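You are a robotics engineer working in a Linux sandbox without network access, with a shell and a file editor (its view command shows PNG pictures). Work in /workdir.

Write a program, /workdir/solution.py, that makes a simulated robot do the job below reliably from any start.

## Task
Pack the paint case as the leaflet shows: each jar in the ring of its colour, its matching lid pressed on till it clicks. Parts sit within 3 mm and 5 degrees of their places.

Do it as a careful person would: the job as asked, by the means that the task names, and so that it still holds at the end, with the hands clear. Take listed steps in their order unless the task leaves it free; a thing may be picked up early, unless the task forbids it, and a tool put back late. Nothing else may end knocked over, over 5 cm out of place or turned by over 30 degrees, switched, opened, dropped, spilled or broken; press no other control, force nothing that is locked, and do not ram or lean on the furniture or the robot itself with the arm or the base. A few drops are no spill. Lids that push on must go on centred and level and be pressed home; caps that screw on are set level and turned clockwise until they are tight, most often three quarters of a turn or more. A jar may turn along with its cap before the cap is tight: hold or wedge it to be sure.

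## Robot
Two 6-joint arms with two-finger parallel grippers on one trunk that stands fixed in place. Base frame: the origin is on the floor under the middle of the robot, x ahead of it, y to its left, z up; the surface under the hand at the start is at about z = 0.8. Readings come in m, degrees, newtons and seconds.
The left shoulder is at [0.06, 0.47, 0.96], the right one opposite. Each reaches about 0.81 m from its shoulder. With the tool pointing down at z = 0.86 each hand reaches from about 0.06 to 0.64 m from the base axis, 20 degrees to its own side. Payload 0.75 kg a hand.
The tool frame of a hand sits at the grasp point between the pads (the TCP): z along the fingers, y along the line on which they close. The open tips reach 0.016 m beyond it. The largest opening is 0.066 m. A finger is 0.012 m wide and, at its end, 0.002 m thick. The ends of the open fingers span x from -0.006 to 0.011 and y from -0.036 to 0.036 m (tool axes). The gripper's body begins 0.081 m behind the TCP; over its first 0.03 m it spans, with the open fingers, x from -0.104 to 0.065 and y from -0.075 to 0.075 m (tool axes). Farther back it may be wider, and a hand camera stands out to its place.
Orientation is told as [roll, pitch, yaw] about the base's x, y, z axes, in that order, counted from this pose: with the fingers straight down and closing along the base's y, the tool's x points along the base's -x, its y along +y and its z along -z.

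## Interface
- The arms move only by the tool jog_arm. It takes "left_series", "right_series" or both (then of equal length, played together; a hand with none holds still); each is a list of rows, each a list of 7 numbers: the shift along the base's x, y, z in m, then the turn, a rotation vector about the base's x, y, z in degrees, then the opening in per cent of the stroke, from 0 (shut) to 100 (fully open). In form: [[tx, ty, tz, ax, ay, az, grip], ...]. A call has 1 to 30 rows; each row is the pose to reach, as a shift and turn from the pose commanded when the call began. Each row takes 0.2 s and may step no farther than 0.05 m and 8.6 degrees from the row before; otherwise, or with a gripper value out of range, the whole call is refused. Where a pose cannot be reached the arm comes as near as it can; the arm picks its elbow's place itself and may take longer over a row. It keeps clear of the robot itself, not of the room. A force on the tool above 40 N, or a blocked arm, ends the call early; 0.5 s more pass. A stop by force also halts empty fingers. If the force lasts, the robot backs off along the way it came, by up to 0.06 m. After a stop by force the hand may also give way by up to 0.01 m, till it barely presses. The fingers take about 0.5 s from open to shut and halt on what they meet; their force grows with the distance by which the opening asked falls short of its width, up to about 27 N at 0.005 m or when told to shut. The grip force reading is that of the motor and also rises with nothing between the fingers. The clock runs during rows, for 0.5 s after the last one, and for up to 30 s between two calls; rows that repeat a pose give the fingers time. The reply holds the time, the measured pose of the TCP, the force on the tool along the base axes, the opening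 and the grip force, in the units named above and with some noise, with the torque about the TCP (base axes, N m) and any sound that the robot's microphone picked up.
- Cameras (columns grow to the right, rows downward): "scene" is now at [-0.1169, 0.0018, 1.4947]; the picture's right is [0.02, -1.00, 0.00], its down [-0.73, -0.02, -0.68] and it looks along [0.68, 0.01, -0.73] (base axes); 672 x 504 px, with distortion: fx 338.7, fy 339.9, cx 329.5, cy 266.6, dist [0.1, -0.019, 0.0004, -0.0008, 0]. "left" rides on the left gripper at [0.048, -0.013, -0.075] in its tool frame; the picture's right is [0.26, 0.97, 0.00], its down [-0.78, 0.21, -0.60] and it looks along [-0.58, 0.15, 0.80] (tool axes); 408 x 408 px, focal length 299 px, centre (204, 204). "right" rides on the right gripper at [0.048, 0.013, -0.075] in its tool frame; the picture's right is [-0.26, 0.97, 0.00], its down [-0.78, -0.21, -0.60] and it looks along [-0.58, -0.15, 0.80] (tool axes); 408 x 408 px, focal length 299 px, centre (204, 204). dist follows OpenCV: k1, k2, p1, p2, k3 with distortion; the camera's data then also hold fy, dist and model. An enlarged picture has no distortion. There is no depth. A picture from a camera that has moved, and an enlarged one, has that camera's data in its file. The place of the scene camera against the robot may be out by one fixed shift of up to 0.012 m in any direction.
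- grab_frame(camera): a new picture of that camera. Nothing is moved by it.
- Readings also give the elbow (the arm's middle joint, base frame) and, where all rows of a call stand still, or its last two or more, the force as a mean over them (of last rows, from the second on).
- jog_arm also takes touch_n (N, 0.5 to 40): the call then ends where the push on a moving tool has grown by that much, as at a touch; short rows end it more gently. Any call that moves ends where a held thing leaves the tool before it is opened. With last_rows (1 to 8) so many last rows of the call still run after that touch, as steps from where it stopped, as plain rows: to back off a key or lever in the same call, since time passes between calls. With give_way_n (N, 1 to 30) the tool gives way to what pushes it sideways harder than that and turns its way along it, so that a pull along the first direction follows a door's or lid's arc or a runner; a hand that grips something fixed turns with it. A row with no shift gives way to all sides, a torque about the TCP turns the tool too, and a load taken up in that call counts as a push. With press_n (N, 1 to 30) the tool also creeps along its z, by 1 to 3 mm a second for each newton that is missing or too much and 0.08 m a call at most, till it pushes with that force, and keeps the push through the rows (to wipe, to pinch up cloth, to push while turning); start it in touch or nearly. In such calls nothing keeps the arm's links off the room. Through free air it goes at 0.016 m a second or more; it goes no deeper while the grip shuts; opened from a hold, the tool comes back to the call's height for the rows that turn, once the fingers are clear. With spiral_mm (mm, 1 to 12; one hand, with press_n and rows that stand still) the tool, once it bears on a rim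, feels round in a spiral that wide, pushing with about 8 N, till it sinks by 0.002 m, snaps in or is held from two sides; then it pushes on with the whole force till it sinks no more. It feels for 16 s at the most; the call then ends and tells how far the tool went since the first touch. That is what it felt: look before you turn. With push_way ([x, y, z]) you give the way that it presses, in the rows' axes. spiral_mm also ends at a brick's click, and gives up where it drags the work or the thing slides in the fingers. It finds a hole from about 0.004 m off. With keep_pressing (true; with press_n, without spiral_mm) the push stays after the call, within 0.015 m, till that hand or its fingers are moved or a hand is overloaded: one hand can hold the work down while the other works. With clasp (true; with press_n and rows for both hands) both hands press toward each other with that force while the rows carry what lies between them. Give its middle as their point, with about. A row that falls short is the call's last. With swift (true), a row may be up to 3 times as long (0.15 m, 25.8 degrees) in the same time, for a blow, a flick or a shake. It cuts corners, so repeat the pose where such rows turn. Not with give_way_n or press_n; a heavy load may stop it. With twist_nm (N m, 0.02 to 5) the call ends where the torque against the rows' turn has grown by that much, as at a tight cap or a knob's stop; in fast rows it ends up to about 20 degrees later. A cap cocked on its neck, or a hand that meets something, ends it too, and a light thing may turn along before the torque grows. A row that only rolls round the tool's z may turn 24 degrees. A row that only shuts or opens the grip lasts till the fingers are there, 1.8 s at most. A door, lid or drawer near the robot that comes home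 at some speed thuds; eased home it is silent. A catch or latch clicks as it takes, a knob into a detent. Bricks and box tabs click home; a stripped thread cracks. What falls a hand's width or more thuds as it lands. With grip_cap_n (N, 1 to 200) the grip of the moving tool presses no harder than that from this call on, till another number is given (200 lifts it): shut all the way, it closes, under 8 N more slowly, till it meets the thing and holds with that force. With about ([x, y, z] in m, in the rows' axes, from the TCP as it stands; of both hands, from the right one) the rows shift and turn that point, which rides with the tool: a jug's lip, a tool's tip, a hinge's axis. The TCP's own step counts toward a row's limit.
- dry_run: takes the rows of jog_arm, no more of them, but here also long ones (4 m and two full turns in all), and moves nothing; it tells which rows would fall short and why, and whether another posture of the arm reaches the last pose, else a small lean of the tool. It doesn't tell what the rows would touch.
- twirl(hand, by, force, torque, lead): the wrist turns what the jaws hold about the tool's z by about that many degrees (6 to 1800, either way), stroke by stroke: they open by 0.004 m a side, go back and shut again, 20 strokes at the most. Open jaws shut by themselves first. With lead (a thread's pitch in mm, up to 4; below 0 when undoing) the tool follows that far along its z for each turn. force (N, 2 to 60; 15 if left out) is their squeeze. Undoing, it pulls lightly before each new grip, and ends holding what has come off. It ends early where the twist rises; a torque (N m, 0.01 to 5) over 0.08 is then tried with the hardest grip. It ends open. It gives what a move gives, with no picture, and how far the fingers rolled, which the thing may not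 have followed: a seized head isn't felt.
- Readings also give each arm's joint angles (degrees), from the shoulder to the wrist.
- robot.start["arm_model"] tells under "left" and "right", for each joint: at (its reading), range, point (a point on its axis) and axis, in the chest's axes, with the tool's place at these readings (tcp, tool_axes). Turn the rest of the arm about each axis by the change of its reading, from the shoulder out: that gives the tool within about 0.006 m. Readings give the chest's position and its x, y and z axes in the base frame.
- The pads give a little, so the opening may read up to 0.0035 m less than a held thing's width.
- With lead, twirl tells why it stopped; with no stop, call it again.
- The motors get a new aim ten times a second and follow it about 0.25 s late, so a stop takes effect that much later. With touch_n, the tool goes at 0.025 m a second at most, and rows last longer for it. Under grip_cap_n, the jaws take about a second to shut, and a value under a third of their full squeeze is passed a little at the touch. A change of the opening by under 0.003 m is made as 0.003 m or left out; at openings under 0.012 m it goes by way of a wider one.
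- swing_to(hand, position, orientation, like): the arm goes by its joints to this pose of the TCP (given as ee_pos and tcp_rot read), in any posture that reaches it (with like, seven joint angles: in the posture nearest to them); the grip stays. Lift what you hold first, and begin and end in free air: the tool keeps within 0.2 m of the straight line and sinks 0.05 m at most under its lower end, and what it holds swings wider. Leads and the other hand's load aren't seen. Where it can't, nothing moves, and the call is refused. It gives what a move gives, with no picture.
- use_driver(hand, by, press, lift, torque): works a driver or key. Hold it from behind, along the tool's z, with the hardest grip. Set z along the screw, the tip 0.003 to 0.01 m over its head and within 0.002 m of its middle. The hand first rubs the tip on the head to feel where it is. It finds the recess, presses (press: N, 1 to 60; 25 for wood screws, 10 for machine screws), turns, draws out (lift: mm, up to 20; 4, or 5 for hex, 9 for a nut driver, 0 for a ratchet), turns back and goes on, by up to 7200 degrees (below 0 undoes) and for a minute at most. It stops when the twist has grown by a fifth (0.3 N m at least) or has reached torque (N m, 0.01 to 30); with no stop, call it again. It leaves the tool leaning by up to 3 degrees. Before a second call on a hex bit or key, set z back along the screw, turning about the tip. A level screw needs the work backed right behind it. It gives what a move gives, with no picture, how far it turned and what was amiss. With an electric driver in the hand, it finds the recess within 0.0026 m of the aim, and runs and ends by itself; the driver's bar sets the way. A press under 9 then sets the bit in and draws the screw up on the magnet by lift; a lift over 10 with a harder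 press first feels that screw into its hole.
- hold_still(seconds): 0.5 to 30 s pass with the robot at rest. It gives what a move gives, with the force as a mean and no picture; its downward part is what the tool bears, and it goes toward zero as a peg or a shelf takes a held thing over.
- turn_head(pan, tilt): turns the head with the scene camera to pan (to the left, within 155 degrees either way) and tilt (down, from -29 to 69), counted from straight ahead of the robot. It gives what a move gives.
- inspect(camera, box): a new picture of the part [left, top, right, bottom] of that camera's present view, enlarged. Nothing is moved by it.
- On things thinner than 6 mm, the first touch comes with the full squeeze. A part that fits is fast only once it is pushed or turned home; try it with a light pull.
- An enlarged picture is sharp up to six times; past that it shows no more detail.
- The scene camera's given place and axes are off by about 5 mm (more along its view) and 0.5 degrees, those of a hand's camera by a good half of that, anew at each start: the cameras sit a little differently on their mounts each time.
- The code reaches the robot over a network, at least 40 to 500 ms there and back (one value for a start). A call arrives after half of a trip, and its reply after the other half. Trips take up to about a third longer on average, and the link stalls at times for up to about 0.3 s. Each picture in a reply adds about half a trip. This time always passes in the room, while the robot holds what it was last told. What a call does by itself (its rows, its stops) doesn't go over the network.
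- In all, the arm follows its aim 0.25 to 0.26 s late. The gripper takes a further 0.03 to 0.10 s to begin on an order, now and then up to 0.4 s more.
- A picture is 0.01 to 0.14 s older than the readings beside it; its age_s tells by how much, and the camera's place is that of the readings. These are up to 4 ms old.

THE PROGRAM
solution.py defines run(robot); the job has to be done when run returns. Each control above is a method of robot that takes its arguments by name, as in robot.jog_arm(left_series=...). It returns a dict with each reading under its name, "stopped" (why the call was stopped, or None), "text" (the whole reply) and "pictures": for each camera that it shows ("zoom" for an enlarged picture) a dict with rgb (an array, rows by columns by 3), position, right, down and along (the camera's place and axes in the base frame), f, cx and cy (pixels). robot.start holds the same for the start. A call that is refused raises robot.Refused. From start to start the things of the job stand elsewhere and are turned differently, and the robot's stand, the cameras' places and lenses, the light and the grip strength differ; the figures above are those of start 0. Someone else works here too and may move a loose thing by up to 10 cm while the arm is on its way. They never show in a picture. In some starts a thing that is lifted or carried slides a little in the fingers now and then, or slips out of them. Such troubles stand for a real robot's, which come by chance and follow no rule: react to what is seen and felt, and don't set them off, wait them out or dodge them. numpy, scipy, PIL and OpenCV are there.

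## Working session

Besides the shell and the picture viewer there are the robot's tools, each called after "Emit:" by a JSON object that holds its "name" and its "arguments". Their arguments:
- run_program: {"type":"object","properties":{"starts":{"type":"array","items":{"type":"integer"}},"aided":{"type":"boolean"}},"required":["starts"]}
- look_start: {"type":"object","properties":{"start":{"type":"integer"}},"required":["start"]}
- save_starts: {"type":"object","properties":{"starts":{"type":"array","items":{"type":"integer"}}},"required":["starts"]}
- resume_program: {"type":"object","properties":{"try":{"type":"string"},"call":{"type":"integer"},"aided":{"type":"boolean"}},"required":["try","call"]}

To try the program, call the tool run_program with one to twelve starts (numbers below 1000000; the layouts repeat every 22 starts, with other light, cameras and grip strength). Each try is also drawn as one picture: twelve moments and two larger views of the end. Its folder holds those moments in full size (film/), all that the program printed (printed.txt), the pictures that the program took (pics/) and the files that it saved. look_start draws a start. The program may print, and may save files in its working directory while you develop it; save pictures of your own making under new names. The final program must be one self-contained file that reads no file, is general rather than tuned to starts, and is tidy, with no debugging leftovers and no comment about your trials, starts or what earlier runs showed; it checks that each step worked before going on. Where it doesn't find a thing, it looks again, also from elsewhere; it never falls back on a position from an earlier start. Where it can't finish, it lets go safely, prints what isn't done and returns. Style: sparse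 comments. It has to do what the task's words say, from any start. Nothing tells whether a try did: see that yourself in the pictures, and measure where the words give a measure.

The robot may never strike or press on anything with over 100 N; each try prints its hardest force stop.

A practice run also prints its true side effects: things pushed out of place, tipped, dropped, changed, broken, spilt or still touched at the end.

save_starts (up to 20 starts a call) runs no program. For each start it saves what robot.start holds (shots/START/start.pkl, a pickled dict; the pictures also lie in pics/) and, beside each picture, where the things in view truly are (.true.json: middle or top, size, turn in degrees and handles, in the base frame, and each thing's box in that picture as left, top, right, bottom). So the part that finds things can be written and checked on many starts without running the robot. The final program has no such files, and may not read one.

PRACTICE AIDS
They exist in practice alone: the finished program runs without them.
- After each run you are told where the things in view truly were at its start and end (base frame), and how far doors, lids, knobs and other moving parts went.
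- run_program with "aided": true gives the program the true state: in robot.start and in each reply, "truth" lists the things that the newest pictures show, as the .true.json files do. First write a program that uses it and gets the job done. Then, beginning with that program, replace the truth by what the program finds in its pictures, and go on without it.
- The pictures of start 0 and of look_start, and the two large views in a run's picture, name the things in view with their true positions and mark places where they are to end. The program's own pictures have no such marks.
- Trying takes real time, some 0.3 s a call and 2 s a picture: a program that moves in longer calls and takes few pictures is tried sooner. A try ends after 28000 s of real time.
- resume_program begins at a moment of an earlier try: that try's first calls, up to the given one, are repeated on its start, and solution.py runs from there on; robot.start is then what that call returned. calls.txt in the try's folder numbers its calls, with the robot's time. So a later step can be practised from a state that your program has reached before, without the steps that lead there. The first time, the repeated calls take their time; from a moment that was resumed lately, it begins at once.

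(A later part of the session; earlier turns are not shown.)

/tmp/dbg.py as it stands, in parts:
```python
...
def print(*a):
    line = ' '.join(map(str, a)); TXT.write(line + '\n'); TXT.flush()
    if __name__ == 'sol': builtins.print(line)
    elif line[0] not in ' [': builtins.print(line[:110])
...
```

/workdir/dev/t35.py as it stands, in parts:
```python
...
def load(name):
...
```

View /workdir/runs/033_start570/film.png

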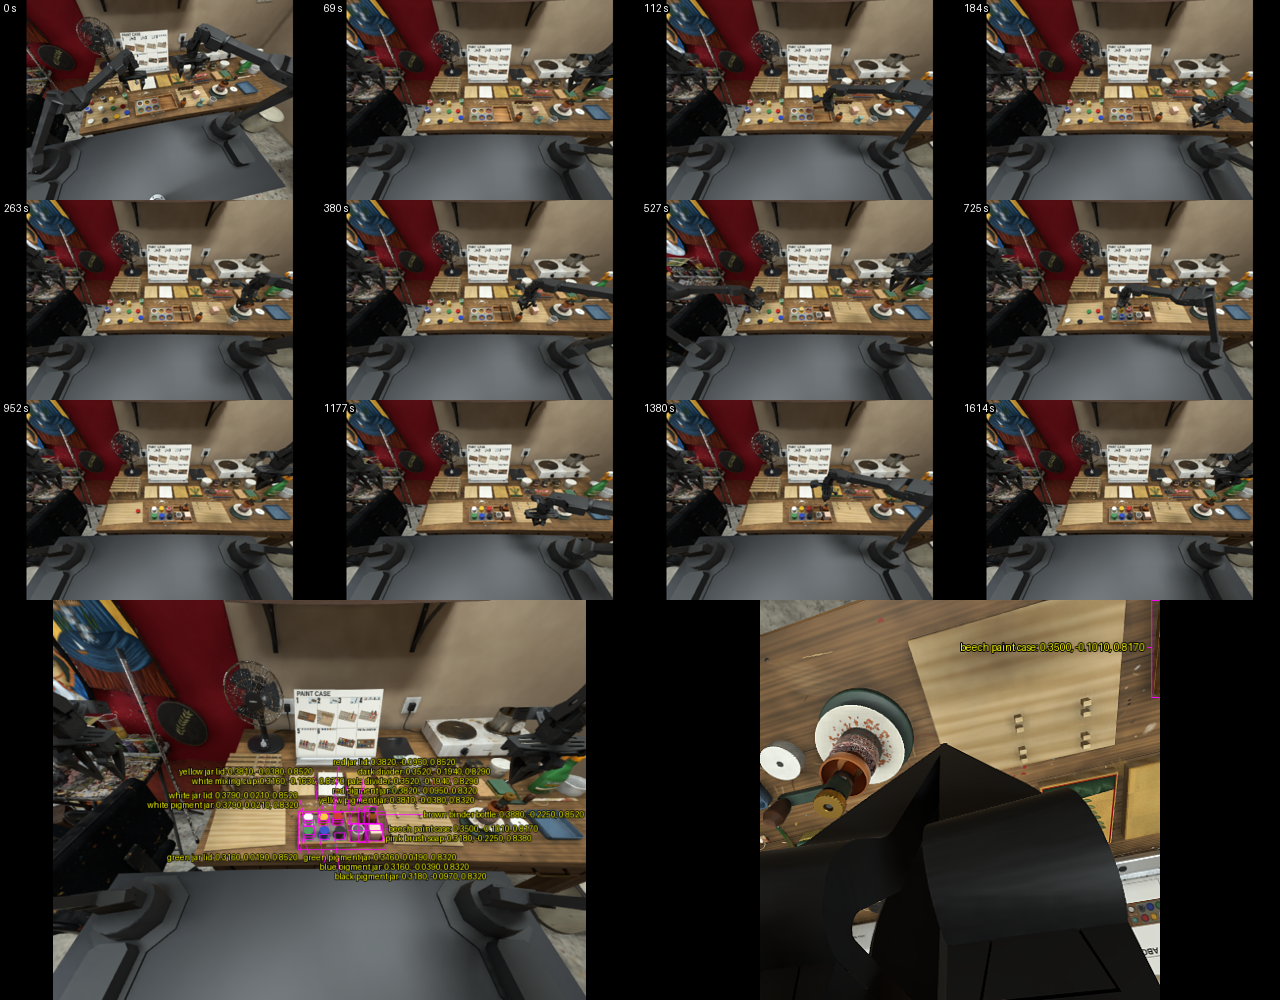

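```bash
cd /workdir && python3 - <<'E'
import pickle
L=pickle.load(open('/workdir/runs/033_start570/log.pkl','rb')); last=None
for i in range(66,74):
    n,k,r=L[i]
    t=[(x['centre'],x['tilt']) for x in r.get('truth',[]) if 'muller' in x['name']]
    print(i,n,r.get('clock'),t,r.get('right_ee_pos'),r.get('right_elbow'),r.get('right_tcp_rot'))
E
sed -n 1,75p runs/033_start550/log.txt | cut -c1-200; echo; sed -n 1,50p runs/033_start551/log.txt | cut -c1-200
```

```text
66 jog_arm 136.6 [([0.287, -0.443, 0.844], 0)] [0.4679, -0.4259, 0.8754] [0.2171, -0.4529, 1.2219] [2.5, 0.5, 86.4]
67 grab_frame None [([0.287, -0.443, 0.844], 0)] None None None
68 jog_arm 137.9 [([0.287, -0.443, 0.844], 0)] [0.4678, -0.4252, 0.865] [0.2212, -0.4522, 1.219] [2.5, 0.5, 86.2]
69 jog_arm 139.1 [([0.287, -0.443, 0.844], 0)] [0.468, -0.4252, 0.8533] [0.2261, -0.4517, 1.2159] [2.4, 0.5, 86.3]
70 jog_arm 140.5 [([0.287, -0.443, 0.844], 0)] [0.4671, -0.4246, 0.8452] [0.231, -0.451, 1.2131] [2.9, 0.6, 86.6]
71 jog_arm 141.6 [([0.191, -0.443, 0.72], 157)] [0.4672, -0.4246, 0.8451] [0.231, -0.451, 1.2131] [2.9, 0.6, 86.7]
72 jog_arm 144.2 [([-0.092, -0.496, 0.018], 99)] [0.4698, -0.4244, 0.8904] [0.2129, -0.453, 1.224] [2.7, 0.5, 87.1]
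73 grab_frame None [([-0.092, -0.496, 0.018], 99)] None None None
  search r muller [(0.82, 18, (530, -442)), (0.82, 18, (530, -442)), (0.82, 18, (530, -442))]
  search l green jar [(0.6, 58, (589, 260)), (0.6, 58, (589, 260)), (0.59, 55, (590, 259))]
  search l white lid [(0.71, 19, (397, 501)), (0.7, 19, (398, 501)), (0.7, 19, (398, 501))]
[29] fetch pale divider right cost 1.4 lean 16 pinch [-25.   0.  28.] tilt 5 stops 1 t=250 clock=92
  [37] grasp pale divider [ 0.64 -0.01  2.22 -0.18 -0.37  0.07] lean 16 z 0.8010
the fingers did not close well on the pale divider
[40] fetch pale divider right cost 1.6 lean 24 pinch [-25.   0.  28.] tilt 0 stops 1 t=267 clock=114
   [45] right pale divider share 0.30 paint 0.98 d [ 0.42  0.37 -1.2 ] [-0.21 -0.28  0.46] mah 1.1 LOST [34.89 35.41 36.3   0.34  0.43  0.46  0.28  0.38  0.52]
the pale divider is not where it was
  search s pale divider [(0.47, 1, (611, -262)), (0.47, 1, (507, -271)), (0.47, 0, (511, -273))]
  search r pale divider [(0.5, 3, (610, -263)), (0.49, 4, (611, -262)), (0.49, 0, (622, -218))]
[57] fetch pale divider right cost 3.3 lean 8 pinch [-25.   0.  28.] tilt 4 stops 1 t=312 clock=153
  [64] grasp pale divider [-0.71 -0.1   1.15 -0.06 -0.35 -0.2 ] lean 8 z 0.8057
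the fingers did not close well on the pale divider
[67] fetch pale divider right cost 3.4 lean 16 pinch [-25.   0.  28.] tilt 0 stops 1 t=324 clock=171
   [72] right pale divider share 0.22 paint 0.91 d [-0.44 -0.96  0.93] [0.06 0.51 0.03] mah 1.0 LOST [34.68 35.44 36.15  0.34  0.42  0.44  0.33  0.39  0.47]
the pale divider is not where it was
  search s pale divider [(0.48, 2, (611, -262)), (0.47, 2, (612, -270)), (0.43, 1, (612, -299))]
  search r pale divider [(0.5, 4, (616, -270)), (0.49, 2, (505, -275)), (0.48, 4, (616, -299))]
[84] fetch pale divider right cost 3.4 lean 16 pinch [-25.   0.  28.] tilt 3 stops 1 t=364 clock=209
  [91] grasp pale divider [ 2.38 -0.64  9.73  0.48 -0.77 -0.17] lean 16 z 0.7849
the fingers did not close well on the pale divider
[103] fetch pale divider right cost 4.1 lean 24 pinch [-25.   0.  28.] tilt 0 stops 1 t=391 clock=235
  [110] grasp pale divider [ 5.43 -2.78 10.55  0.28 -1.16 -0.5 ] lean 24 z 0.7823
the fingers did not close well on the pale divider
[113] fetch pale divider right cost 3.5 lean 8 pinch [-25.   0.  28.] tilt 0 stops 1 t=406 clock=258
   [118] right pale divider share 0.28 paint 0.94 d [-0.   -0.56  0.02] [-0.02  0.14 -0.41] mah 0.6 LOST [32.9  33.92 35.02  0.33  0.37  0.41  0.31  0.37  0.43]
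the pale divider is not where it was
  search s pale divider [(0.46, 1, (514, -275)), (0.46, 0, (511, -273)), (0.46, 0, (507, -271))]
  search r pale divider [(0.36, 1, (511, -272)), (0.36, 1, (511, -272)), (0.36, 1, (510, -273))]
  search r pale divider [(0.46, 1, (616, -333)), (0.41, 1, (605, -325)), (0.35, 1, (604, -327))]
[133] fetch pale divider right cost 2.9 lean 8 pinch [-25.   0.  28.] tilt 1 stops 1 t=455 clock=301
   [137] right pale divider share 0.28 paint 0.97 d [-0.25 -1.18 -0.59] [0.13 0.13 2.09] mah 2.3 LOST [34.73 35.12 36.17  0.4   0.41  0.43  0.39  0.49  0.54]
the pale divider is not where it was
  search s pale divider [(0.46, 1, (515, -276)), (0.46, 0, (511, -273)), (0.46, 0, (507, -271))]
  search r pale divider [(0.36, 1, (509, -273)), (0.36, 1, (509, -273)), (0.35, 1, (508, -273))]
  search r pale divider [(0.46, 1, (618, -325)), (0.46, 0, (618, -326)), (0.42, 0, (612, -331))]
[151] fetch pale divider right cost 2.7 lean 0 pinch [-25.   0.  28.] tilt 1 stops 1 t=500 clock=342
  [158] grasp pale divider [-0.42 -0.49  0.27 -0.13 -0.18 -0.42] lean 0 z 0.8090
the fingers did not close well on the pale divider
[161] fetch pale divider right cost 3.1 lean 16 pinch [-25.   0.  28.] tilt 0 stops 1 t=512 clock=363
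   [166] right pale divider share 0.27 paint 0.92 d [1.42 1.2  1.6 ] [-0.08 -0.29  0.08] mah 2.2 LOST [34.9  35.66 37.82  0.31  0.39  0.43  0.4   0.5   0.57]
the pale divider is not where it was
  search s pale divider [(0.49, 0, (511, -273)), (0.48, 1, (514, -275)), (0.48, 0, (507, -271))]
  search r pale divider [(0.47, 1, (621, -300)), (0.39, 1, (620, -231)), (0.37, 0, (619, -225))]
[178] fetch pale divider right cost 2.7 lean 16 pinch [-25.   0.  28.] tilt 1 stops 1 t=556 clock=401
  [185] grasp pale divider [-0.52 -0.32 -0.48  0.12  0.07  0.26] lean 16 z 0.8024
the fingers did not close well on the pale divider
[188] fetch pale divider right cost 3.6 lean 16 pinch [-25.   0.  28.] tilt 0 stops 1 t=568 clock=422
   [193] right pale divider share 0.28 paint 1.00 d [-0.67  0.73  0.26] [ 0.21 -0.03 -0.36] mah 1.1 LOST [34.55 35.66 36.53  0.39  0.41  0.42  0.34  0.44  0.51]
the pale divider is not where it was
  search s pale divider [(0.45, 1, (514, -275)), (0.45, 0, (511, -273)), (0.45, 0, (507, -271))]
  search r pale divider [(0.42, 1, (602, -358)), (0.34, 1, (513, -272)), (0.34, 1, (512, -271))]
  search r pale divider [(0.53, 1, (621, -302)), (0.24, 4, (745, -312)), (0.07, 1, (513, -276))]
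[207] fetch pale divider right cost 2.8 lean 8 pinch [-25.   0.  28.] tilt 1 stops 1 t=612 clock=464
  [214] grasp pale divider [-0.25 -0.84 -0.56  0.09  0.05  0.15] lean 8 z 0.8028
the fingers did not close well on the pale divider
[217] fetch pale divider right cost 3.6 lean 16 pinch [-25.   0.  28.] tilt 0 stops 1 t=625 clock=483
  [225] grasp pale divider [ 1.39 -0.16  4.06  0.09 -0.71  0.03] lean 16 z 0.8106
the fingers did not close well on the pale divider
[230] fetch pale divider right cost 2.9 lean 8 pinch [-25.   0.  28.] tilt 0 stops 1 t=645 clock=510
   [232] right dark divider share 0.61 paint 0.28 d [-0.47  0.51 -0.2 ] [ 0.04 -0.07 -0.07] mah 0.9 LOST [31.27 32.94 34.53  0.58  0.63  0.67  0.16  0.19  0.21]
   [234] right pale divider share 0.26 paint 0.95 d [ 0.09  0.45 -0.1 ] [-0.02 -0.    0.58] mah 0.7 LOST [32.49 33.59 35.18  0.34  0.39  0.43  0.38  0.44  0.47]
the pale divider is not where it was
  search s pale divider [(0.46, 1, (515, -276)), (0.46, 0, (511, -274)), (0.46, 0, (507, -272))]
  search r pale divider [(0.43, 1, (511, -270)), (0.43, 1, (511, -270)), (0.43, 1, (511, -271))]
[255] fetch pale divider right cost 5.1 lean 8 pinch [25.  0. 28.] tilt 1 stops 1 t=691 clock=550
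  [262] grasp pale divider [-0.23 -0.86  0.18  0.15 -0.16 -0.35] lean 8 z 0.8085
  [265] deliver pale divider cost 1.4 stop 0 w 5.0 
  [272] ready pale divider [-0.1  -0.65 29.49 -0.27 -0.16 -0.  ] lean 8
  [273] peck pale divider 26 ok [ 0.41 -0.32 22.05 -0.27 -0.14  0.01]
  [275] ends pale divider [-4.09 -3.78] [ 0.44 -0.13 22.06 -0.22 -0.17 -0.06]
  [279] sunk pale divider [ 0.17  0.4  -0.7  -0.12  0.06 -0.14] true@279 [-0.56  0.67  0.  ] tilt 1
  [282] placed pale divider [ 0.11  0.06 -0.45 -0.15 -0.08 -0.1 ] true@282 [-0.46 -0.33 -0.  ] tilt 0
[282] fetch dark divider right cost 0.1 lean 0 pinch [-33.   0.  28.] tilt 1 stops 1 t=729 clock=594

  search s soap [(0.43, 3, (404, -253)), (0.34, 4, (389, -245)), (0.29, 18, (402, -261))]
  search r muller [(0.53, 25, (518, -398)), (0.52, 26, (524, -398)), (0.49, 15, (510, -407))]
  search l green jar [(0.62, 16, (547, 270)), (0.62, 16, (546, 271)), (0.61, 17, (547, 268))]
[27] fetch pale divider right cost 0.1 lean 0 pinch [-25.   0.  28.] tilt 0 stops 1 t=244 clock=78
   [32] right pale divider share 0.30 paint 0.34 d [0.15 0.75 0.07] [ 0.09  0.13 -0.15] mah 0.9 LOST [36.84 42.91 46.43  0.26  0.3   0.37  0.21  0.26  0.38]
the pale divider is not where it was
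  search s pale divider [(0.71, 0, (465, -232)), (0.7, 1, (469, -234)), (0.7, 1, (469, -234))]
  search r pale divider [(0.49, 1, (462, -234)), (0.49, 1, (461, -234)), (0.49, 1, (461, -234))]
[44] fetch pale divider right cost 0.8 lean 16 pinch [-25.   0.  28.] tilt 0 stops 1 t=287 clock=114
   [46] right pale divider share 0.33 paint 0.13 d [-0.16  0.26  1.78] [-0.42  0.07 -0.9 ] mah 1.1 LOST [32.96 35.67 38.22  0.54  0.63  0.7   0.12  0.14  0.2 ]
the pale divider is not where it was
  search s pale divider [(0.71, 0, (465, -232)), (0.7, 1, (469, -234)), (0.7, 1, (469, -234))]
  search r pale divider [(0.58, 1, (462, -232)), (0.58, 1, (462, -232)), (0.58, 1, (462, -232))]
[58] fetch pale divider right cost 2.5 lean 8 pinch [-25.   0.  28.] tilt 1 stops 1 t=320 clock=143
   [60] right pale divider share 0.65 paint 0.18 d [-1.21  3.14 -0.19] [ 0.13  0.37 -0.39] mah 2.5 LOST [46.02 48.13 49.96  0.26  0.27  0.29  0.45  0.54  0.65]
the pale divider is not where it was
  search s pale divider [(0.72, 1, (468, -234)), (0.72, 1, (468, -234)), (0.72, 0, (467, -234))]
  search r pale divider [(0.55, 1, (465, -229)), (0.55, 1, (465, -229)), (0.55, 0, (468, -230))]
[72] fetch pale divider right cost 3.2 lean 16 pinch [-25.   0.  28.] tilt 0 stops 1 t=351 clock=169
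   [76] right pale divider share 0.48 paint 0.20 d [1.04 0.18 0.98] [-0.36  0.3   0.12] mah 2.2 LOST [43.2  46.98 48.7   0.25  0.28  0.38  0.21  0.37  0.61]
the pale divider is not where it was
  search s pale divider [(0.67, 1, (468, -234)), (0.67, 0, (467, -234)), (0.67, 0, (464, -232))]
  search r pale divider [(0.54, 2, (466, -232)), (0.54, 1, (469, -231)), (0.54, 1, (468, -231))]
[88] fetch pale divider right cost 2.4 lean 0 pinch [-25.   0.  28.] tilt 1 stops 1 t=387 clock=199
   [90] right pale divider share 0.57 paint 0.17 d [-1.47  3.05  0.47] [-0.02  0.34 -0.73] mah 2.4 LOST [45.26 48.27 53.04  0.25  0.27  0.29  0.51  0.61  0.66]
the pale divider is not where it was
  search s pale divider [(0.67, 1, (468, -234)), (0.67, 1, (468, -234)), (0.67, 0, (467, -234))]
  search r pale divider [(0.51, 1, (468, -232)), (0.51, 1, (468, -233)), (0.51, 1, (468, -233))]
[102] fetch pale divider right cost 3.2 lean 16 pinch [-25.   0.  28.] tilt 0 stops 1 t=421 clock=226
   [104] right pale divider share 0.53 paint 0.21 d [1.52 3.76 2.54] [-0.27 -0.17 -0.47] mah 2.3 LOST [44.41 47.69 51.08  0.25  0.28  0.29  0.42  0.53  0.59]
the pale divider is not where it was
  search s pale divider [(0.67, 0, (467, -234)), (0.67, 0, (464, -232)), (0.66, 1, (468, -234))]
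  search r pale divider [(0.54, 1, (467, -231)), (0.54, 1, (467, -231)), (0.54, 1, (467, -231))]
[116] fetch pale divider right cost 2.5 lean 8 pinch [-25.   0.  28.] tilt 0 stops 1 t=456 clock=253
   [118] right pale divider share 0.61 paint 0.15 d [-1.7   3.11 -0.2 ] [ 0.08  0.3  -0.26] mah 2.4 LOST [46.7  48.38 50.38  0.25  0.27  0.29  0.44  0.54  0.66]
the pale divider is not where it was
  search s pale divider [(0.67, 0, (467, -234)), (0.67, 0, (464, -232)), (0.66, 1, (468, -234))]
  search r pale divider [(0.52, 1, (467, -232)), (0.52, 1, (465, -230)), (0.52, 1, (465, -230))]
[131] fetch pale divider right cost 3.2 lean 16 pinch [-25.   0.  28.] tilt 0 stops 1 t=487 clock=280
   [133] right pale divider share 0.37 paint 0.20 d [ 0.73 -0.61  0.48] [-0.15 -0.08  0.01] mah 0.8 LOST [33.85 36.1  40.36  0.56  0.62  0.67  0.11  0.15  0.19]
the pale divider is not where it was
  search s pale divider [(0.72, 0, (464, -232)), (0.71, 1, (468, -234)), (0.71, 1, (467, -234))]
  search r pale divider [(0.58, 1, (466, -231)), (0.58, 1, (465, -231)), (0.58, 0, (465, -231))]
[145] fetch pale divider right cost 2.4 lean 0 pinch [-25.   0.  28.] tilt 0 stops 1 t=521 clock=307
  [152] grasp pale divider [-0.03 -0.6   0.13 -0.14 -0.05 -0.06] lean 0 z 0.8083
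  [155] deliver pale divider cost 1.2 stop 0 w 4.8 
  [162] ready pale divider [ 1.14  0.39 29.74 -0.02 -0.13  0.24] lean 0
  [163] peck pale divider 26 ok [ 0.1   0.11 22.52 -0.   -0.03 -0.07]
  [165] ends pale divider [-3.7  -4.56] [ 0.7   0.24 21.87 -0.18 -0.38 -0.27]
  [169] sunk pale divider [-0.62 -0.13  0.21  0.1   0.21 -0.33] true@169 [ 0.26 -0.5  -0.  ] tilt 0
```

```bash
cd /workdir && cat src/g_find.py src/d_vision.py; ls dev; cat dev/at.py
```

```text
# ---------------------------------------------------------------- finding things

def find_rings(pic, eye):
    """The pose of the case that best puts its six rings on rings of their colours."""
    step = 3 * MM
    x, y = np.meshgrid(np.arange(.15, .8, step), np.arange(-.6, .6, step), indexing='ij')
    hsv = pic.colour(pic.project(carry(inv(eye), np.stack([x, y, 0 * x + TABLE + INSERT * MM], -1))))
    ring = abs(np.hypot(*np.mgrid[-10:11, -10:11]) * step - 22 * MM) < 3 * MM
    kernel = ring / ring.sum() - ~ring / (~ring).sum()
    maps = {c: cv2.filter2D(likeness(hsv, PAINT[c]), -1, kernel) for c in RINGS}
    found = []
    for yaw in np.arange(0, 360, 2) * DEG:
        total = sum(np.roll(maps[c], -np.rint(rz(yaw)[:2, :2] @ at * MM / step).astype(int), (0, 1))
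                    for c, at in RINGS.items())
        found.append((total.max(), yaw, total.argmax()))
    _, yaw, k = max(found)
    return pose(rz(yaw), (x.flat[k], y.flat[k], TABLE))


def postures(thing, yaw):
    """The ways in which a thing may rest, the upright ones first."""
    step = 8 * MM / thing.shape.radius
    if not thing.grips:
        return [rz(yaw + a) for a in ([0] if thing.shape.round else np.arange(-3, 4) * step)], []
    turns = np.arange(0, 2 * np.pi / thing.turns, step) if thing.turns else [0]
    fallen = [(20, 6), (52, 8), (90, 12)][:{'divider': 0, 'lid': 2}.get(thing.kind, 3)]
    return [rz(a) for a in turns], [rz(2 * np.pi * k / n) @ rx(lean * DEG) @ rz(a) for lean, n in fallen
                                    for k in range(n) for a in (turns if lean < 45 else [0])]


def resting(shape, R, xy, ground):
    """The pose of a shape turned by R, with its middle over xy and its lowest point on the ground."""
    return pose(R, np.r_[xy - (R @ shape.middle)[:2], ground - (shape.cloud @ R[2]).min()])


class Search:
    """Slides templates of a shape over a picture, in which what is accounted for counts little."""

    def __init__(self, pic, eye, shape, taken, stray, ground):
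        self.pic, self.eye, self.shape, self.stray, self.ground = pic, eye, shape, stray, ground
        paints = [cv2.GaussianBlur(likeness(pic.coarse, p), (0, 0), 1) for p in shape.paints]
        self.maps = np.array(paints + pic.ridges)
        self.maps[:len(paints), taken > 0], self.maps[len(paints):, taken > 0] = .28, .15
        self.sight = Sight(pic, shape, eye[2, :3])

    def seeds(self, places):
        """The places around which there is enough of the shape's paint."""
        skin = self.shape.patches[self.shape.patches[:, 5] > -.5]
        paint = self.maps[np.bincount(np.searchsorted(self.shape.paints, skin[:, 6]), skin[:, 7]).argmax()]
        paint = cv2.dilate(cv2.GaussianBlur(paint, (0, 0), 5), np.ones((51, 51), np.uint8))
        X = carry(inv(self.eye), np.c_[places, np.full(len(places), TABLE + self.shape.middle[2])])
        uv = self.pic.project(X)
        return places[self.pic.holds(uv) & (X[:, 2] > .05) & (sample(paint, uv / 2) > .3)]

    def match(self, R, xy, reach):
        """The best score of a posture within reach of a place, and its pose."""
        pic, shape = self.pic, self.shape
        T = inv(self.eye) @ resting(shape, R, xy, self.ground(xy))
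        E, edge, normal = self.sight.outline(T, 90)
        skin, paint, weight = self.sight.skin(T, 70)
        if len(E) < 20 or len(skin) < 10:
            return 0.0, self.eye @ T
        outer = (E[:, 10] == OUTSIDE) * E[:, 11] * np.isin(E[:, 9], shape.paints)
        way = np.rint(np.arctan2(normal[:, 1], normal[:, 0]) * 8 / np.pi).astype(int) % 8
        layer = np.r_[np.searchsorted(shape.paints, np.r_[paint, E[:, 9] * (outer > 0)]), len(shape.paints) + way]
        weight = np.r_[weight / weight.sum(), -.5 * outer / (outer.sum() + 1e-9), 2.5 * E[:, 11] / E[:, 11].sum()]
        centre = carry(T, shape.middle)
        n = int(reach * pic.f / centre[2] / 4) + 1
        steps = np.arange(-n, n + 1) * 2
        j, i = (np.clip(np.rint(v / 2).astype(int)[:, None] + steps, 0, size - 1)
                for v, size in zip(np.r_[skin, edge + normal * 6, edge].T, self.maps.shape[:0:-1]))
        score = np.tensordot(weight, self.maps[layer[:, None, None], i[:, :, None], j[:, None]], 1)
        row, column = np.unravel_index(score.argmax(), score.shape)
        ray = self.eye[:3, :3] @ pic.ray(pic.project(centre) + 2 * steps[[column, row]])
        way = self.eye[:3, :3] @ centre
        B = shifted(self.eye @ T, ray * way[2] / ray[2] - way)
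        return float(score.max()) - 3 * self.stray(B), B

    def candidates(self, places, upright, fallen):
        def best(Rs, xy, reach):
            return max((self.match(R, xy, reach) for R in Rs), key=lambda m: m[0])

        spots, rough = [], [best(upright + fallen[-12::3], xy, 44 * MM) for xy in self.seeds(places)]
        for _, T in sorted(rough, key=lambda m: -m[0]):
            xy = carry(T, self.shape.middle)[:2]
            if len(spots) < 5 and all(np.linalg.norm(xy - other) > 20 * MM for other in spots):
                spots.append(xy)
        spots += [xy + (dx, 0) for xy in spots[:1] for dx in (-.033, .033)]
        groups = [upright] + [list(g) for _, g in itertools.groupby(fallen, lambda R: round(R[2, 2], 2))]
        found = sorted((best(Rs, xy, 18 * MM) for xy in spots for Rs in groups), key=lambda m: -m[0])
        return [T for score, T in found[:7] if score > found[0][0] - .8]


# ---------------------------------------------------------------- pictures

def camera_pose(shot):
    U, _, V = np.linalg.svd(np.array([shot['right'], shot['down'], shot['along']], float).T)
    return pose(U @ V, shot['position'])


def sample(image, uv):
    uv = (uv - .5).astype(np.float32)
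    flat = uv.reshape(-1, 1, 2) if uv.ndim == 2 else uv
    out = cv2.remap(image, flat, None, cv2.INTER_LINEAR, borderMode=cv2.BORDER_REPLICATE)
    return out[:, 0] if uv.ndim == 2 else out


def slopes(image):
    """How the light changes to the right and downward."""
    light = np.sqrt(image + .03)
    return [cv2.Sobel(light, cv2.CV_32F, *way, scale=1 / 8) for way in ((1, 0), (0, 1))]


def edginess(rgb):
    """At half size, how much an image shows an edge across each of eight directions."""
    dx, dy = slopes(rgb)
    xx, xy, yy = ((a * b).sum(2) for a, b in ((dx, dx), (dx, dy), (dy, dy)))
    angles = np.arange(8, dtype=np.float32) * np.pi / 8
    across = (c * c * xx + 2 * c * s * xy + s * s * yy for c, s in zip(np.cos(angles), np.sin(angles)))
    return np.array([cv2.dilate(g / (g + .018 ** 2) * (xx + yy < 1.2 * g), None)[::2, ::2] for g in across])


def developed(rgb, gain):
    """Balanced colours from 0 to about 1. Where warm colours are burnt out, the red that was lost is made good."""
    rgb = (rgb / 255).astype(np.float32)
    red, green, blue = np.moveaxis(rgb, -1, 0)
    red += .35 * np.maximum(green - blue, 0) * ramp(red, .94, .99) * ramp(green, .75, .95)
    return rgb * (gain + (gain.max() - gain) * ramp(rgb.min(2, keepdims=True), .85, .98)).astype(np.float32)


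def stitch(shots, gain):
    """Joins pictures of one camera at one scale and one exposure; gives the whole, its focal length and centre."""
    f = float(np.median([s['f'] for s in shots]))
    boxes = np.array([(np.r_[0, 0, s['rgb'].shape[1::-1]] - 2 * [s['cx'], s['cy']]) * f / s['f'] for s in shots])
    corner = boxes[:, :2].min(0)
    size = tuple(round(v) for v in boxes[:, 2:].max(0) - corner)
    whole, filled, tile = np.zeros(size[::-1] + (3,), np.float32), np.zeros(size[::-1], bool), None
    middles = (boxes[:, :2] + boxes[:, 2:]) / 2 - corner
    for i in np.argsort(np.linalg.norm(middles - np.array(size) / 2, axis=1)):
        s, k = shots[i], f / shots[i]['f']
        M = np.c_[np.eye(2) * k, (.5 - np.array([s['cx'], s['cy']])) * k - corner - .5]
        tile = cv2.warpAffine(developed(s['rgb'], gain), M, size, dst=tile)
        area = cv2.warpAffine(np.ones(s['rgb'].shape[:2], np.float32), M, size) > .999
        shared = area & filled
        if shared.sum() > 200:
            tile *= whole[shared].mean() / tile[shared].mean()
        np.copyto(whole, tile, where=(area & ~filled)[..., None])
        filled |= area
    return whole, f, -corner


class Picture:
    """An undistorted picture, made of one shot or more; arm is the arm that carries its camera, if any."""

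    def __init__(self, shots, gain, arm=None):
        self.shots, self.arm = shots, arm
        rgb, self.f, self.centre = stitch(shots, gain)
        self.rgb = cv2.GaussianBlur(rgb, (0, 0), .8, dst=rgb)
        self.size = np.array(self.rgb.shape[1::-1])
        self.coarse = cv2.cvtColor(self.rgb[::2, ::2].copy(), cv2.COLOR_RGB2HSV)

    def project(self, X):
        return X[..., :2] / np.maximum(X[..., 2:], 1e-3) * self.f + self.centre

    def ray(self, uv):
        d = (np.asarray(uv) - self.centre) / self.f
        return unit(np.concatenate([d, np.ones(d.shape[:-1] + (1,))], -1))

    def holds(self, uv, margin=3):
        return ((uv > margin) & (uv < self.size - margin)).all(-1)

    def colour(self, uv):
        ij = np.clip(uv.astype(int), 0, self.size - 1)
        rgb = self.rgb[ij[..., 1], ij[..., 0]]
        return cv2.cvtColor(rgb.reshape(1, -1, 3), cv2.COLOR_RGB2HSV).reshape(rgb.shape) if rgb.size else rgb

    def gradient(self, uv):
        """The slopes of the light at these pixels, as a mean over their first axis."""
        left, top = corner = np.clip(uv.min((0, 1, 2)).astype(int) - 3, 0, self.size - 3)
        right, bottom = np.maximum(uv.max((0, 1, 2)).astype(int) + 4, corner + 3)
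        return [sum(sample(g, at - corner) for at in uv) / len(uv) for g in slopes(self.rgb[top:bottom, left:right])]

    def ridges(self):
        """Edginess against that of the surroundings. It is worked out in bands, to spare memory."""
        bands = [edginess(self.rgb[max(top - 2, 0):top + 66])[:, int(top > 0):][:, :32]
                 for top in range(0, self.size[1], 64)]
        return [cv2.GaussianBlur(m, (0, 0), 1.2) - cv2.GaussianBlur(m, (0, 0), 8) for m in map(np.vstack, zip(*bands))]

    def blend(self, uv):
        return cv2.cvtColor(sample(self.rgb, uv), cv2.COLOR_RGB2HSV)


class Sight:
    """A shape as one picture should show it. Poses are in the camera's frame."""

    def __init__(self, pic, shape, up, screens=()):
        self.pic, self.shape, self.up, self.screens = pic, shape, up, screens

    def seen(self, T, P):
        X = carry(T, P)
        ok = (X[:, 2] > .02) & self.pic.holds(self.pic.project(X))
        ok[ok] = ~self.shape.hides(P[ok], inv(T)[:3, 3], .4 * MM)
        for shape, S, slack in self.screens:
            back = inv(S)
            ok[ok] = ~shape.hides(carry(back, X[ok]), back[:3, 3], slack)
        return ok

    def outline(self, T, most=500):
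        """The edge samples in view, their pixels, and their outward normals in the picture."""
        E = self.shape.edges(inv(T)[:3, 3])
        E = E[self.seen(T, E[:, :3])]
        uv = self.pic.project(carry(T, E[:, :3]))
        along, inward = (self.pic.project(carry(T, E[:, :3] + E[:, k:k + 3] * 1e-4)) - uv for k in (3, 6))
        normal = unit(along[:, ::-1] * [1, -1])
        normal *= np.where((normal * inward).sum(1) > 0, -1, 1)[:, None]
        scale = np.linalg.norm(along, axis=1) * self.shape.pitch / 1e-4
        E[:, 11] *= np.minimum(scale / 2.5, 1)
        keep = slice(None) if len(E) <= most else np.linspace(0, len(E) - 1, most).astype(int)
        return E[keep], uv[keep], normal[keep]

    def skin(self, T, most=600):
        S = self.shape.patches
        facing = (S[:, 3:6] * unit(inv(T)[:3, 3] - S[:, :3])).sum(1)
        keep = np.flatnonzero(facing > .15)[:most]
        S, facing = S[keep], facing[keep]
        ok = self.seen(T, S[:, :3])
        return self.pic.project(carry(T, S[ok, :3])), S[ok, 6].astype(int), S[ok, 7] * facing[ok]

    def jacobian(self, T, P, normal):
        X = carry(T, P)
        row = np.c_[normal, -(normal * X[:, :2]).sum(1) / X[:, 2]] * self.pic.f / X[:, 2:] @ T[:3, :3]
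        return np.c_[row, np.cross(P, row)]

    def candidates(self, T, E, uv, normal, reach):
        """The likeliest edges along each normal: their offsets in pixels and their merit."""
        pic = self.pic
        t = np.arange(-np.ceil(reach) - 1, np.ceil(reach) + 1.1, .5)
        across, along = normal[:, None], normal[:, None, ::-1] * [1, -1]
        pts = uv[:, None] + across * t[:, None]
        dx, dy = pic.gradient(np.array([pts + along * k for k in (-1.2, 0, 1.2)]))
        slope = dx * across[..., :1] + dy * across[..., 1:]
        g = np.linalg.norm(slope, axis=2)
        askew = np.linalg.norm(dx * along[..., :1] + dy * along[..., 1:], axis=2)
        inside, outside = E[:, 9:10].astype(int), E[:, 10:11].astype(int)
        within, beyond = pic.blend(pts - across * 1.8), pic.blend(pts + across * 1.8)
        fits = np.maximum(likeness(within, inside), likeness(pic.blend(pts - across * 3.5), inside) * .8)
        merit = g ** 2 / (g ** 2 + .012 ** 2) * ramp(askew / (g + 1e-6), .9, .35) * (.3 + .7 * fits)
        merit *= np.where(outside == OUTSIDE, 1 - .3 * likeness(beyond, inside), .3 + .7 * likeness(beyond, outside))
        # Of two faces of one paint, the one that looks upward is the brighter.
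        step = (E[:, 12:15] @ T[:3, :3].T @ self.up)[:, None]
        merit *= np.where((inside == outside) & (abs(step) > .4) & (slope.sum(2) * step > 0), .15, 1)
        merit *= .5 + .5 * g / (cv2.dilate(g.astype(np.float32), np.ones((1, 13), np.uint8)) + 1e-6)
        a, b, c = g[:, :-2], g[:, 1:-1], g[:, 2:]
        merit = (merit * pic.holds(pts, 2))[:, 1:-1] * ((b > a) & (b >= c))
        where = t[1:-1] + .25 * (a - c) / np.minimum(a - 2 * b + c, -1e-9)
        best = np.argsort(-merit, axis=1)[:, :2 + int(reach / 4)]
        merit = np.take_along_axis(merit, best, 1)
        return np.take_along_axis(where, best, 1) * (merit > 0), merit

    def doubt(self, T, cov):
        """How many pixels the shape may lie from where it is expected."""
        P = np.repeat(self.shape.cloud[::40], 2, 0)
        P = P[self.pic.holds(self.pic.project(carry(T, P)), -60) & (carry(T, P)[:, 2] > .02)]
        J = self.jacobian(T, P, np.tile(np.eye(2), (len(P) // 2, 1)))
        return np.sqrt(np.percentile(np.einsum('ni,ij,nj->n', J, cov, J), 80)) if len(P) else 0.0

    def hunt(self, T0, cov):
        """A rough twist of T0 that lays the shape on its colours."""
        rng, pic, S = np.random.default_rng(0), self.pic, self.shape.patches
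        S = S[(S[:, 3:6] * unit(inv(T0)[:3, 3] - S[:, :3])).sum(1) > .2][:300]
        paints, index = np.unique(S[:, 6].astype(int), return_inverse=True)
        paint_maps = [m - np.sqrt(m.mean()) * .5 for m in (likeness(pic.coarse, paint) for paint in paints)]
        root, doubt = np.linalg.cholesky(cov).T, self.doubt(T0, cov)

        def cover(steps, maps):
            uv = pic.project(carry(T0, S[:, :3] + steps[:, None, :3] + np.cross(steps[:, None, 3:], S[:, :3])))
            ij = np.clip(uv.astype(int), 0, pic.size - 1) // 2
            return (maps[index, ij[..., 1], ij[..., 0]] * pic.holds(uv)) @ S[:, 7] / S[:, 7].sum()

        steps = rng.standard_normal((3000, 6)) @ root * 1.3
        for scale in (.4, .25, .15, .08, .04, 0):
            blurred = np.array([cv2.GaussianBlur(m, (0, 0), .7 + doubt * scale / 3) for m in paint_maps])
            score = np.concatenate([cover(some, blurred) for some in np.split(steps, len(steps) // 200)])
            score -= .001 * ((steps @ np.linalg.inv(root)) ** 2).sum(1)
            best = steps[np.argsort(-score)[:20]]
            steps = np.repeat(best, 40, 0) + rng.standard_normal((800, 6)) @ root * scale
        return best[0]

    def fit(self, T0, cov, start=None, widest=22):
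        """The twist of T0 that best lays the shape on the picture, its information, and the share confirmed."""
        prior = np.linalg.inv(cov)
        d = np.zeros(6) if start is None else start
        for stage in range(4):
            T = T0 @ twist(d)
            E, uv, normal = self.outline(T, 500 if stage else 260)
            if len(E) < 15:
                return d, np.zeros((6, 6)), 0.0
            J, weight = self.jacobian(T, E[:, :3], normal), E[:, 11]
            doubt = np.sqrt(np.percentile(np.einsum('ni,ij,nj->n', J, cov, J), 80))
            reach = np.clip(2.7 * doubt + 1, 3, widest) if stage == 0 else (4, 2.5, 2)[stage - 1]
            where, merit = self.candidates(T, E, uv, normal, reach)
            trust = min(1, 24 / weight.sum())
            steps = np.zeros((1, 6))

            def votes(sigma):
                return merit * np.exp(-.5 * ((where - (steps @ J.T)[..., None]) / sigma) ** 2)

            def worth(sigma):
                return (np.log(votes(sigma).sum(2) + .08) @ weight * trust
                        - .5 * np.einsum('ki,ij,kj->k', d + steps, prior, d + steps))

            sigmas = (1.2, .8, .6) if stage == 1 else (.7, .5, .5)
            if stage == 0:
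                rng = np.random.default_rng(0)
                steps = rng.standard_normal((int(60 + 25 * reach), 6)) @ np.linalg.cholesky(cov).T
                steps *= np.linspace(0, 1.4, len(steps))[:, None] ** .5
                wide = max(1.2, reach / 5)
                steps = steps[np.argsort(-worth(wide))[:14]]
                sigmas = np.geomspace(wide, 1, 7)
            for sigma in sigmas:
                v = votes(sigma)
                v /= v.sum(2, keepdims=True) + .08
                w = weight * trust / sigma ** 2
                info = np.einsum('kn,ni,nj->kij', v.sum(2) * w, J, J, optimize=True)
                steps = np.linalg.solve(info + prior, (((v * where).sum(2) * w) @ J - d @ prior)[..., None])[..., 0]
            best = int(np.argmax(worth(sigmas[-1])))
            d = untwist(twist(d) @ twist(steps[best]))
        blur = np.hypot(.25, .12 * MM * self.pic.f / np.linalg.norm(T[:3, 3]))
        share = np.minimum(votes(.9)[0].sum(1) / .5, 1) @ weight / weight.sum()
        return d, info[0] * (.5 / blur) ** 2 * .6, float(share)

    def locate(self, T, cov, far=12):
        """Like fit; if the shape may be more than far pixels off, it is also sought by its colours."""
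        doubt = self.doubt(T, cov)
        fits = [self.fit(T, cov)] + ([self.fit(T, cov, self.hunt(T, cov))] if doubt > far else [])
        if doubt > 3:
            fits = [self.fit(T, cov, d, widest=4) for d, _, _ in fits]
        return max(fits, key=lambda f: f[2] * self.painted(T @ twist(f[0])) ** .5)

    def spilt(self, T):
        """The share of the outline beyond which the shape's colour goes on."""
        E, uv, normal = self.outline(T)
        outer = (E[:, 10] == OUTSIDE) & (E[:, 9] != PAINT['any'])
        return likeness(self.pic.colour(uv + 6 * normal), E[:, 9].astype(int)) @ outer / (outer.sum() + 1e-9)

    def reversed(self, T):
        """How much a vessel seems to lie end for end: a mouth has shade in it, and a bottom is evenly lit."""
        facing = unit(inv(T)[:3, 3] - self.shape.middle)[2]
        disc = np.mgrid[-1:1:15j, -1:1:15j].reshape(2, -1).T
        disc = disc[np.hypot(*disc.T) <= 1] * self.shape.hi[0] * .72
        uv = self.pic.project(carry(T, np.c_[disc, np.full(len(disc), self.shape.hi[2] * (facing > 0))]))
        dark, bright = np.percentile(self.pic.colour(uv)[:, 2], [8, 92])
        even = ramp(dark / (bright + 1e-6), .55, .8)
        return ramp(abs(facing), .1, .3) * (even if facing > 0 else 1 - even)

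    def painted(self, T, shaded=False):
        """The share of the skin in view that has its colour; in the shade, it may be half as bright."""
        uv, paint, weight = self.skin(T)
        hsv = self.pic.colour(uv)
        return max(float(likeness(hsv * [1, 1, gain], paint) @ weight / (weight.sum() + 1e-9))
                   for gain in (1, 2)[:1 + shaded])
at.py
base0.py
bias.py
colours.pkl
conv.py
dbg.py
drop.py
ds.py
ed.py
endpic.py
fr.py
held
hook.py
kin0.py
lg.sh
lib.py
meas1.py
meas2.py
meas3.py
meas4.py
meas5.py
mem.py
mont.py
mos0.py
opt.py
pan
rd.py
refine.py
replay.py
rp.sh
sh.py
slips.py
snaps.py
survey.py
t1.py
t10.py
t11.py
t12.py
t13.py
t14.py
t15.py
t16.py
t17.py
t18.py
t2.py
t20.py
t21.py
t22.py
t23.py
t24.py
t25.py
t26.py
t27.py
t28.py
t29.py
t3.py
t30.py
t31.py
t32.py
t33.py
t34.py
t35.py
t36.py
t37.py
t38.py
t39.py
t4.py
t5.py
t6.py
t7.py
t8.py
t9.py
tall.sh
tb.py
td.py
tr.py
unused.py
util.py
x1.py
x2.py
x3.py
"""replay a run with its own program up to call N and give the packer:  g,P=at(run,N)"""
import sys,os,pickle
from replay import Replay,module
class Stop(BaseException): pass
def at(run,n,src=None,quiet=True,save=0):
    os.makedirs('/tmp/rp',exist_ok=True); os.chdir('/tmp/rp')
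    g=module(src or f'/workdir/runs/{run}/solution.py'); g['SAVE'][0]=save
    if quiet: g['print']=lambda *a:None
    R=Replay(run); box={}
    class Cut(Replay):
        def __init__(s): s.__dict__.update(R.__dict__)
        def __getattr__(s,name):
            f=Replay.__getattr__(s,name)
            def h(**k):
                if s.i>=n: raise Stop
                return f(**k)
            return h
    init=g['Packer'].__init__
    def new(s,robot): box['P']=s; init(s,robot)
    g['Packer'].__init__=new
    try: g['run'](Cut())
    except Stop: pass
    return g,box['P']
```

```bash
cd /workdir; cat dev/replay.py dev/rp.sh; grep -n -A32 "def divider_shape" src/c_models.py; grep -n -A22 "def rack_shape" src/c_models.py; sed -n 1,45p src/b_shapes.py
```

```text
import sys,pickle,os
class Replay:
    class Refused(Exception): pass
    def __init__(s,run): s.L=pickle.load(open(f'/workdir/runs/{run}/log.pkl','rb')); s.start=s.L[0][2]; s.i=0
    def __getattr__(s,name):
        def f(**k):
            s.i+=1
            if s.i>=len(s.L) or s.L[s.i][0]!=name: print('DIVERGED at',s.i,name); raise SystemExit
            return s.L[s.i][2]
        return f
def module(path):
    g={'__name__':'sol'}; exec(compile(open(path).read(),path,'exec'),g); g['dump']=lambda:None; return g
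if __name__=='__main__':
    os.makedirs('/tmp/rp',exist_ok=True); os.chdir('/tmp/rp'); os.system('rm -f ov_*')
    g=module(sys.argv[2] if len(sys.argv)>2 else f'/workdir/runs/{sys.argv[1]}/solution.py'); g['run'](Replay(sys.argv[1]))
#!/bin/bash
# rp.sh RUN [verb]: replay a run with its own program, saving overlays
cd /workdir/dev; (cat /workdir/runs/$1/solution.py; echo "VERB[0]=${2:-1}; SAVE[0]=1") > /tmp/rp_sol.py; python3 replay.py $1 /tmp/rp_sol.py
43:def divider_shape(length, paint, notch_up):
44-    s = Shape()
45-    X, Y, Z = np.eye(3)
46-    h, t, notch, face = length / 2, 2.82, 3.9, 1 if notch_up else -1
47-    mouth, back = 20 + 20 * face, 20 - 20 * face
48-    s.block((-notch, -t, min(20, back)), (notch, t, max(20, back)), paint)
49-    for u in (-1, 1):
50-        s.block((min(u * notch, u * h), -t, 0), (max(u * notch, u * h), t, 40), paint)
51-        s.line((-h, t * u, back), (h, t * u, back), -Z * face, Y * u, paint)
52-        s.line((-notch, t * u, 20), (notch, t * u, 20), Z * face, Y * u, paint)
53-        s.line((u * h, -t, back), (u * h, t, back), -Z * face, X * u, paint)
54-        s.line((u * h, -t, mouth), (u * h, t, mouth), Z * face, X * u, paint)
55-        s.line((u * notch, -t, mouth), (u * notch, t, mouth), Z * face, -X * u, paint)
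56-        for v in (-1, 1):
57-            s.line((u * notch, t * v, mouth), (u * h, t * v, mouth), Z * face, Y * v, paint)
58-            s.line((u * h, t * v, 0), (u * h, t * v, 40), X * u, Y * v, paint, weight=.4)
59-            s.line((u * notch, t * v, 20), (u * notch, t * v, mouth), -X * u, Y * v, paint, weight=.4)
60-    return s.done()
61-
62-
63-def jar_shape(c):
64-    return Shape().lathe([(0, 0, c, 1, 0), (17, 0, c, .3, 0), (17.9, 1, c, .4, 0), (17.9, 36, c, 1, 0),
65-                          (16.1, 37.9, 'neck', 1, 1), (16.1, 45.5, 'neck', 1, 0), (15.6, 46, 'neck', 1, 0),
66-                          (13.7, 46, c, 1, .3 if c == 'white' else 1), (0, 46)]).done()
67-
68-
69-def lid_shape(c):
70-    top = {'yellow': 'lemon', 'black': 'jet'}.get(c, c)
71-    return Shape().lathe([(0, 0, c, 1, 0), (18.85, 0, c, .4, .5), (18.85, 11.6, c, 1, .1), (18, 12.6, top, 1, .65),
72-                          (0, 12.6)]).done()
73-
74-
75-def muller_shape():
105:def rack_shape():
106-    s = Shape(5 * MM)
107-    for k in range(6):
108-        s.block((-119, -97 + 34.5 * k, 90), (119, -75.5 + 34.5 * k, 100), 'birch', edges=True)
109-    for u in (-112, 98):
110-        s.block((u, -97, 0), (u + 14, 97, 90), 'birch', edges=True)
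111-    return s.done()
112-
113-
114-# A finger in the tool's frame, y counted from its pad: rows of z, least and most x, least and most y.
115-FINGER = np.array([(16, -1.2, 8.6, 0, 1.7), (-35, -19.5, 19.5, 4, 23.5)])
116-KNUCKLE = np.array([(-37, -18, 20, 5, 24), (-45, -20, 26, 6, 28), (-56, -21, 27, 6, 29), (-80, -21, 20, 6, 29)])
117-HAND = [((-32, -75, -104), (34, 75, -79)), ((34, -26, -98), (66, 26, -70)), ((-112, -24, -140), (-55, 24, -86)),
118-        ((-55, -26, -215), (34, 26, -104))]
119-PINCH, FINGERTIP = np.array([3.7, 0, 11]) * MM, np.array([3.7, 0, 16]) * MM
120-
121-
122-def corners(rows, side, width):
123-    return np.array([(x, side * (width / MM / 2 + y), z) for z, *rest in rows for x in rest[:2] for y in rest[2:]])
124-
125-
126-def finger_shape(width):
127-    s = Shape()


# ---------------------------------------------------------------- colours and shapes

# hue (middle and half width, degrees), saturation and value ranges
PAINTS = {
    'red': (2, 11, .45, 1.2, .14, 1.2), 'yellow': (44, 8, .58, 1.2, .22, 1.2),
    'lemon': (51, 13, .42, 1.2, .30, 1.2), 'green': (132, 28, .32, 1.2, .10, 1.2),
    'blue': (229, 18, .30, 1.2, .12, 1.2), 'white': (0, 200, -1, .20, .37, 1.2),
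    'black': (0, 200, -1, .48, -1, .32), 'jet': (0, 200, -1, .48, -1, .32),
    'neck': (0, 200, -1, .22, .26, 1.2), 'grey': (0, 200, -1, .24, .16, .80),
    'teal': (145, 45, .14, .62, .12, 1.2), 'pink': (14, 14, .12, .48, .18, 1.2),
    'amber': (22, 7, .65, 1.2, .15, 1.2), 'walnut': (17, 13, .16, .76, .07, .40),
    'birch': (38, 6, .30, .62, .22, 1.2), 'beech': (28, 7, .46, .88, .13, 1.2),
    'china': (0, 200, -1, .34, .22, 1.2), 'pine': (160, 40, .15, .70, .04, .30),
    'wood': (34, 13, .22, .70, .30, 1.2), 'any': (0, 200, -1, 2, -1, 2),
}
PAINT = {name: i for i, name in enumerate(PAINTS)}
PAINT_TABLE = np.array(list(PAINTS.values()), np.float32)
OUTSIDE = -1
GREY = np.array([.57, .56, .52])


def likeness(hsv, paint):
    """How well colours fit a paint, from 0 to 1."""
    hue, width, s0, s1, v0, v1 = np.moveaxis(PAINT_TABLE[paint], -1, 0)
    h, s, v = np.moveaxis(hsv, -1, 0)
    off = np.abs((h - hue + 180) % 360 - 180)
    # In glare, a yellow lid turns pale and a black one grey.
    if np.any(glare := paint == PAINT['lemon']):
        s = s + .14 * glare * ramp(h, 42, 47)
    fits = (ramp(off, width + 5, width - 1) * ramp(s, s0 - .10, s0 + .02) * ramp(s, s1 + .10, s1 - .02)
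            * ramp(v, v0 - .08, v0 + .02) * ramp(v, v1 + .10, v1 - .02))
    if np.any(glare := paint == PAINT['jet']):
        fits = np.maximum(fits, glare * ramp(s, .3, .2) * ramp(v, .72, .6) * np.where(abs(h - 210) < 50, .8, .4))
    return fits


class Shape:
    """A rigid shape, held as samples of its edges and its skin and as solids that hide things."""

    def __init__(self, pitch=2 * MM, rounding=0.0):
        self.pitch, self.rounding = pitch, rounding
        self.creases, self.patches, self.cones, self.blocks, self.hulls, self.turned = [], [], [], [], [], []
```

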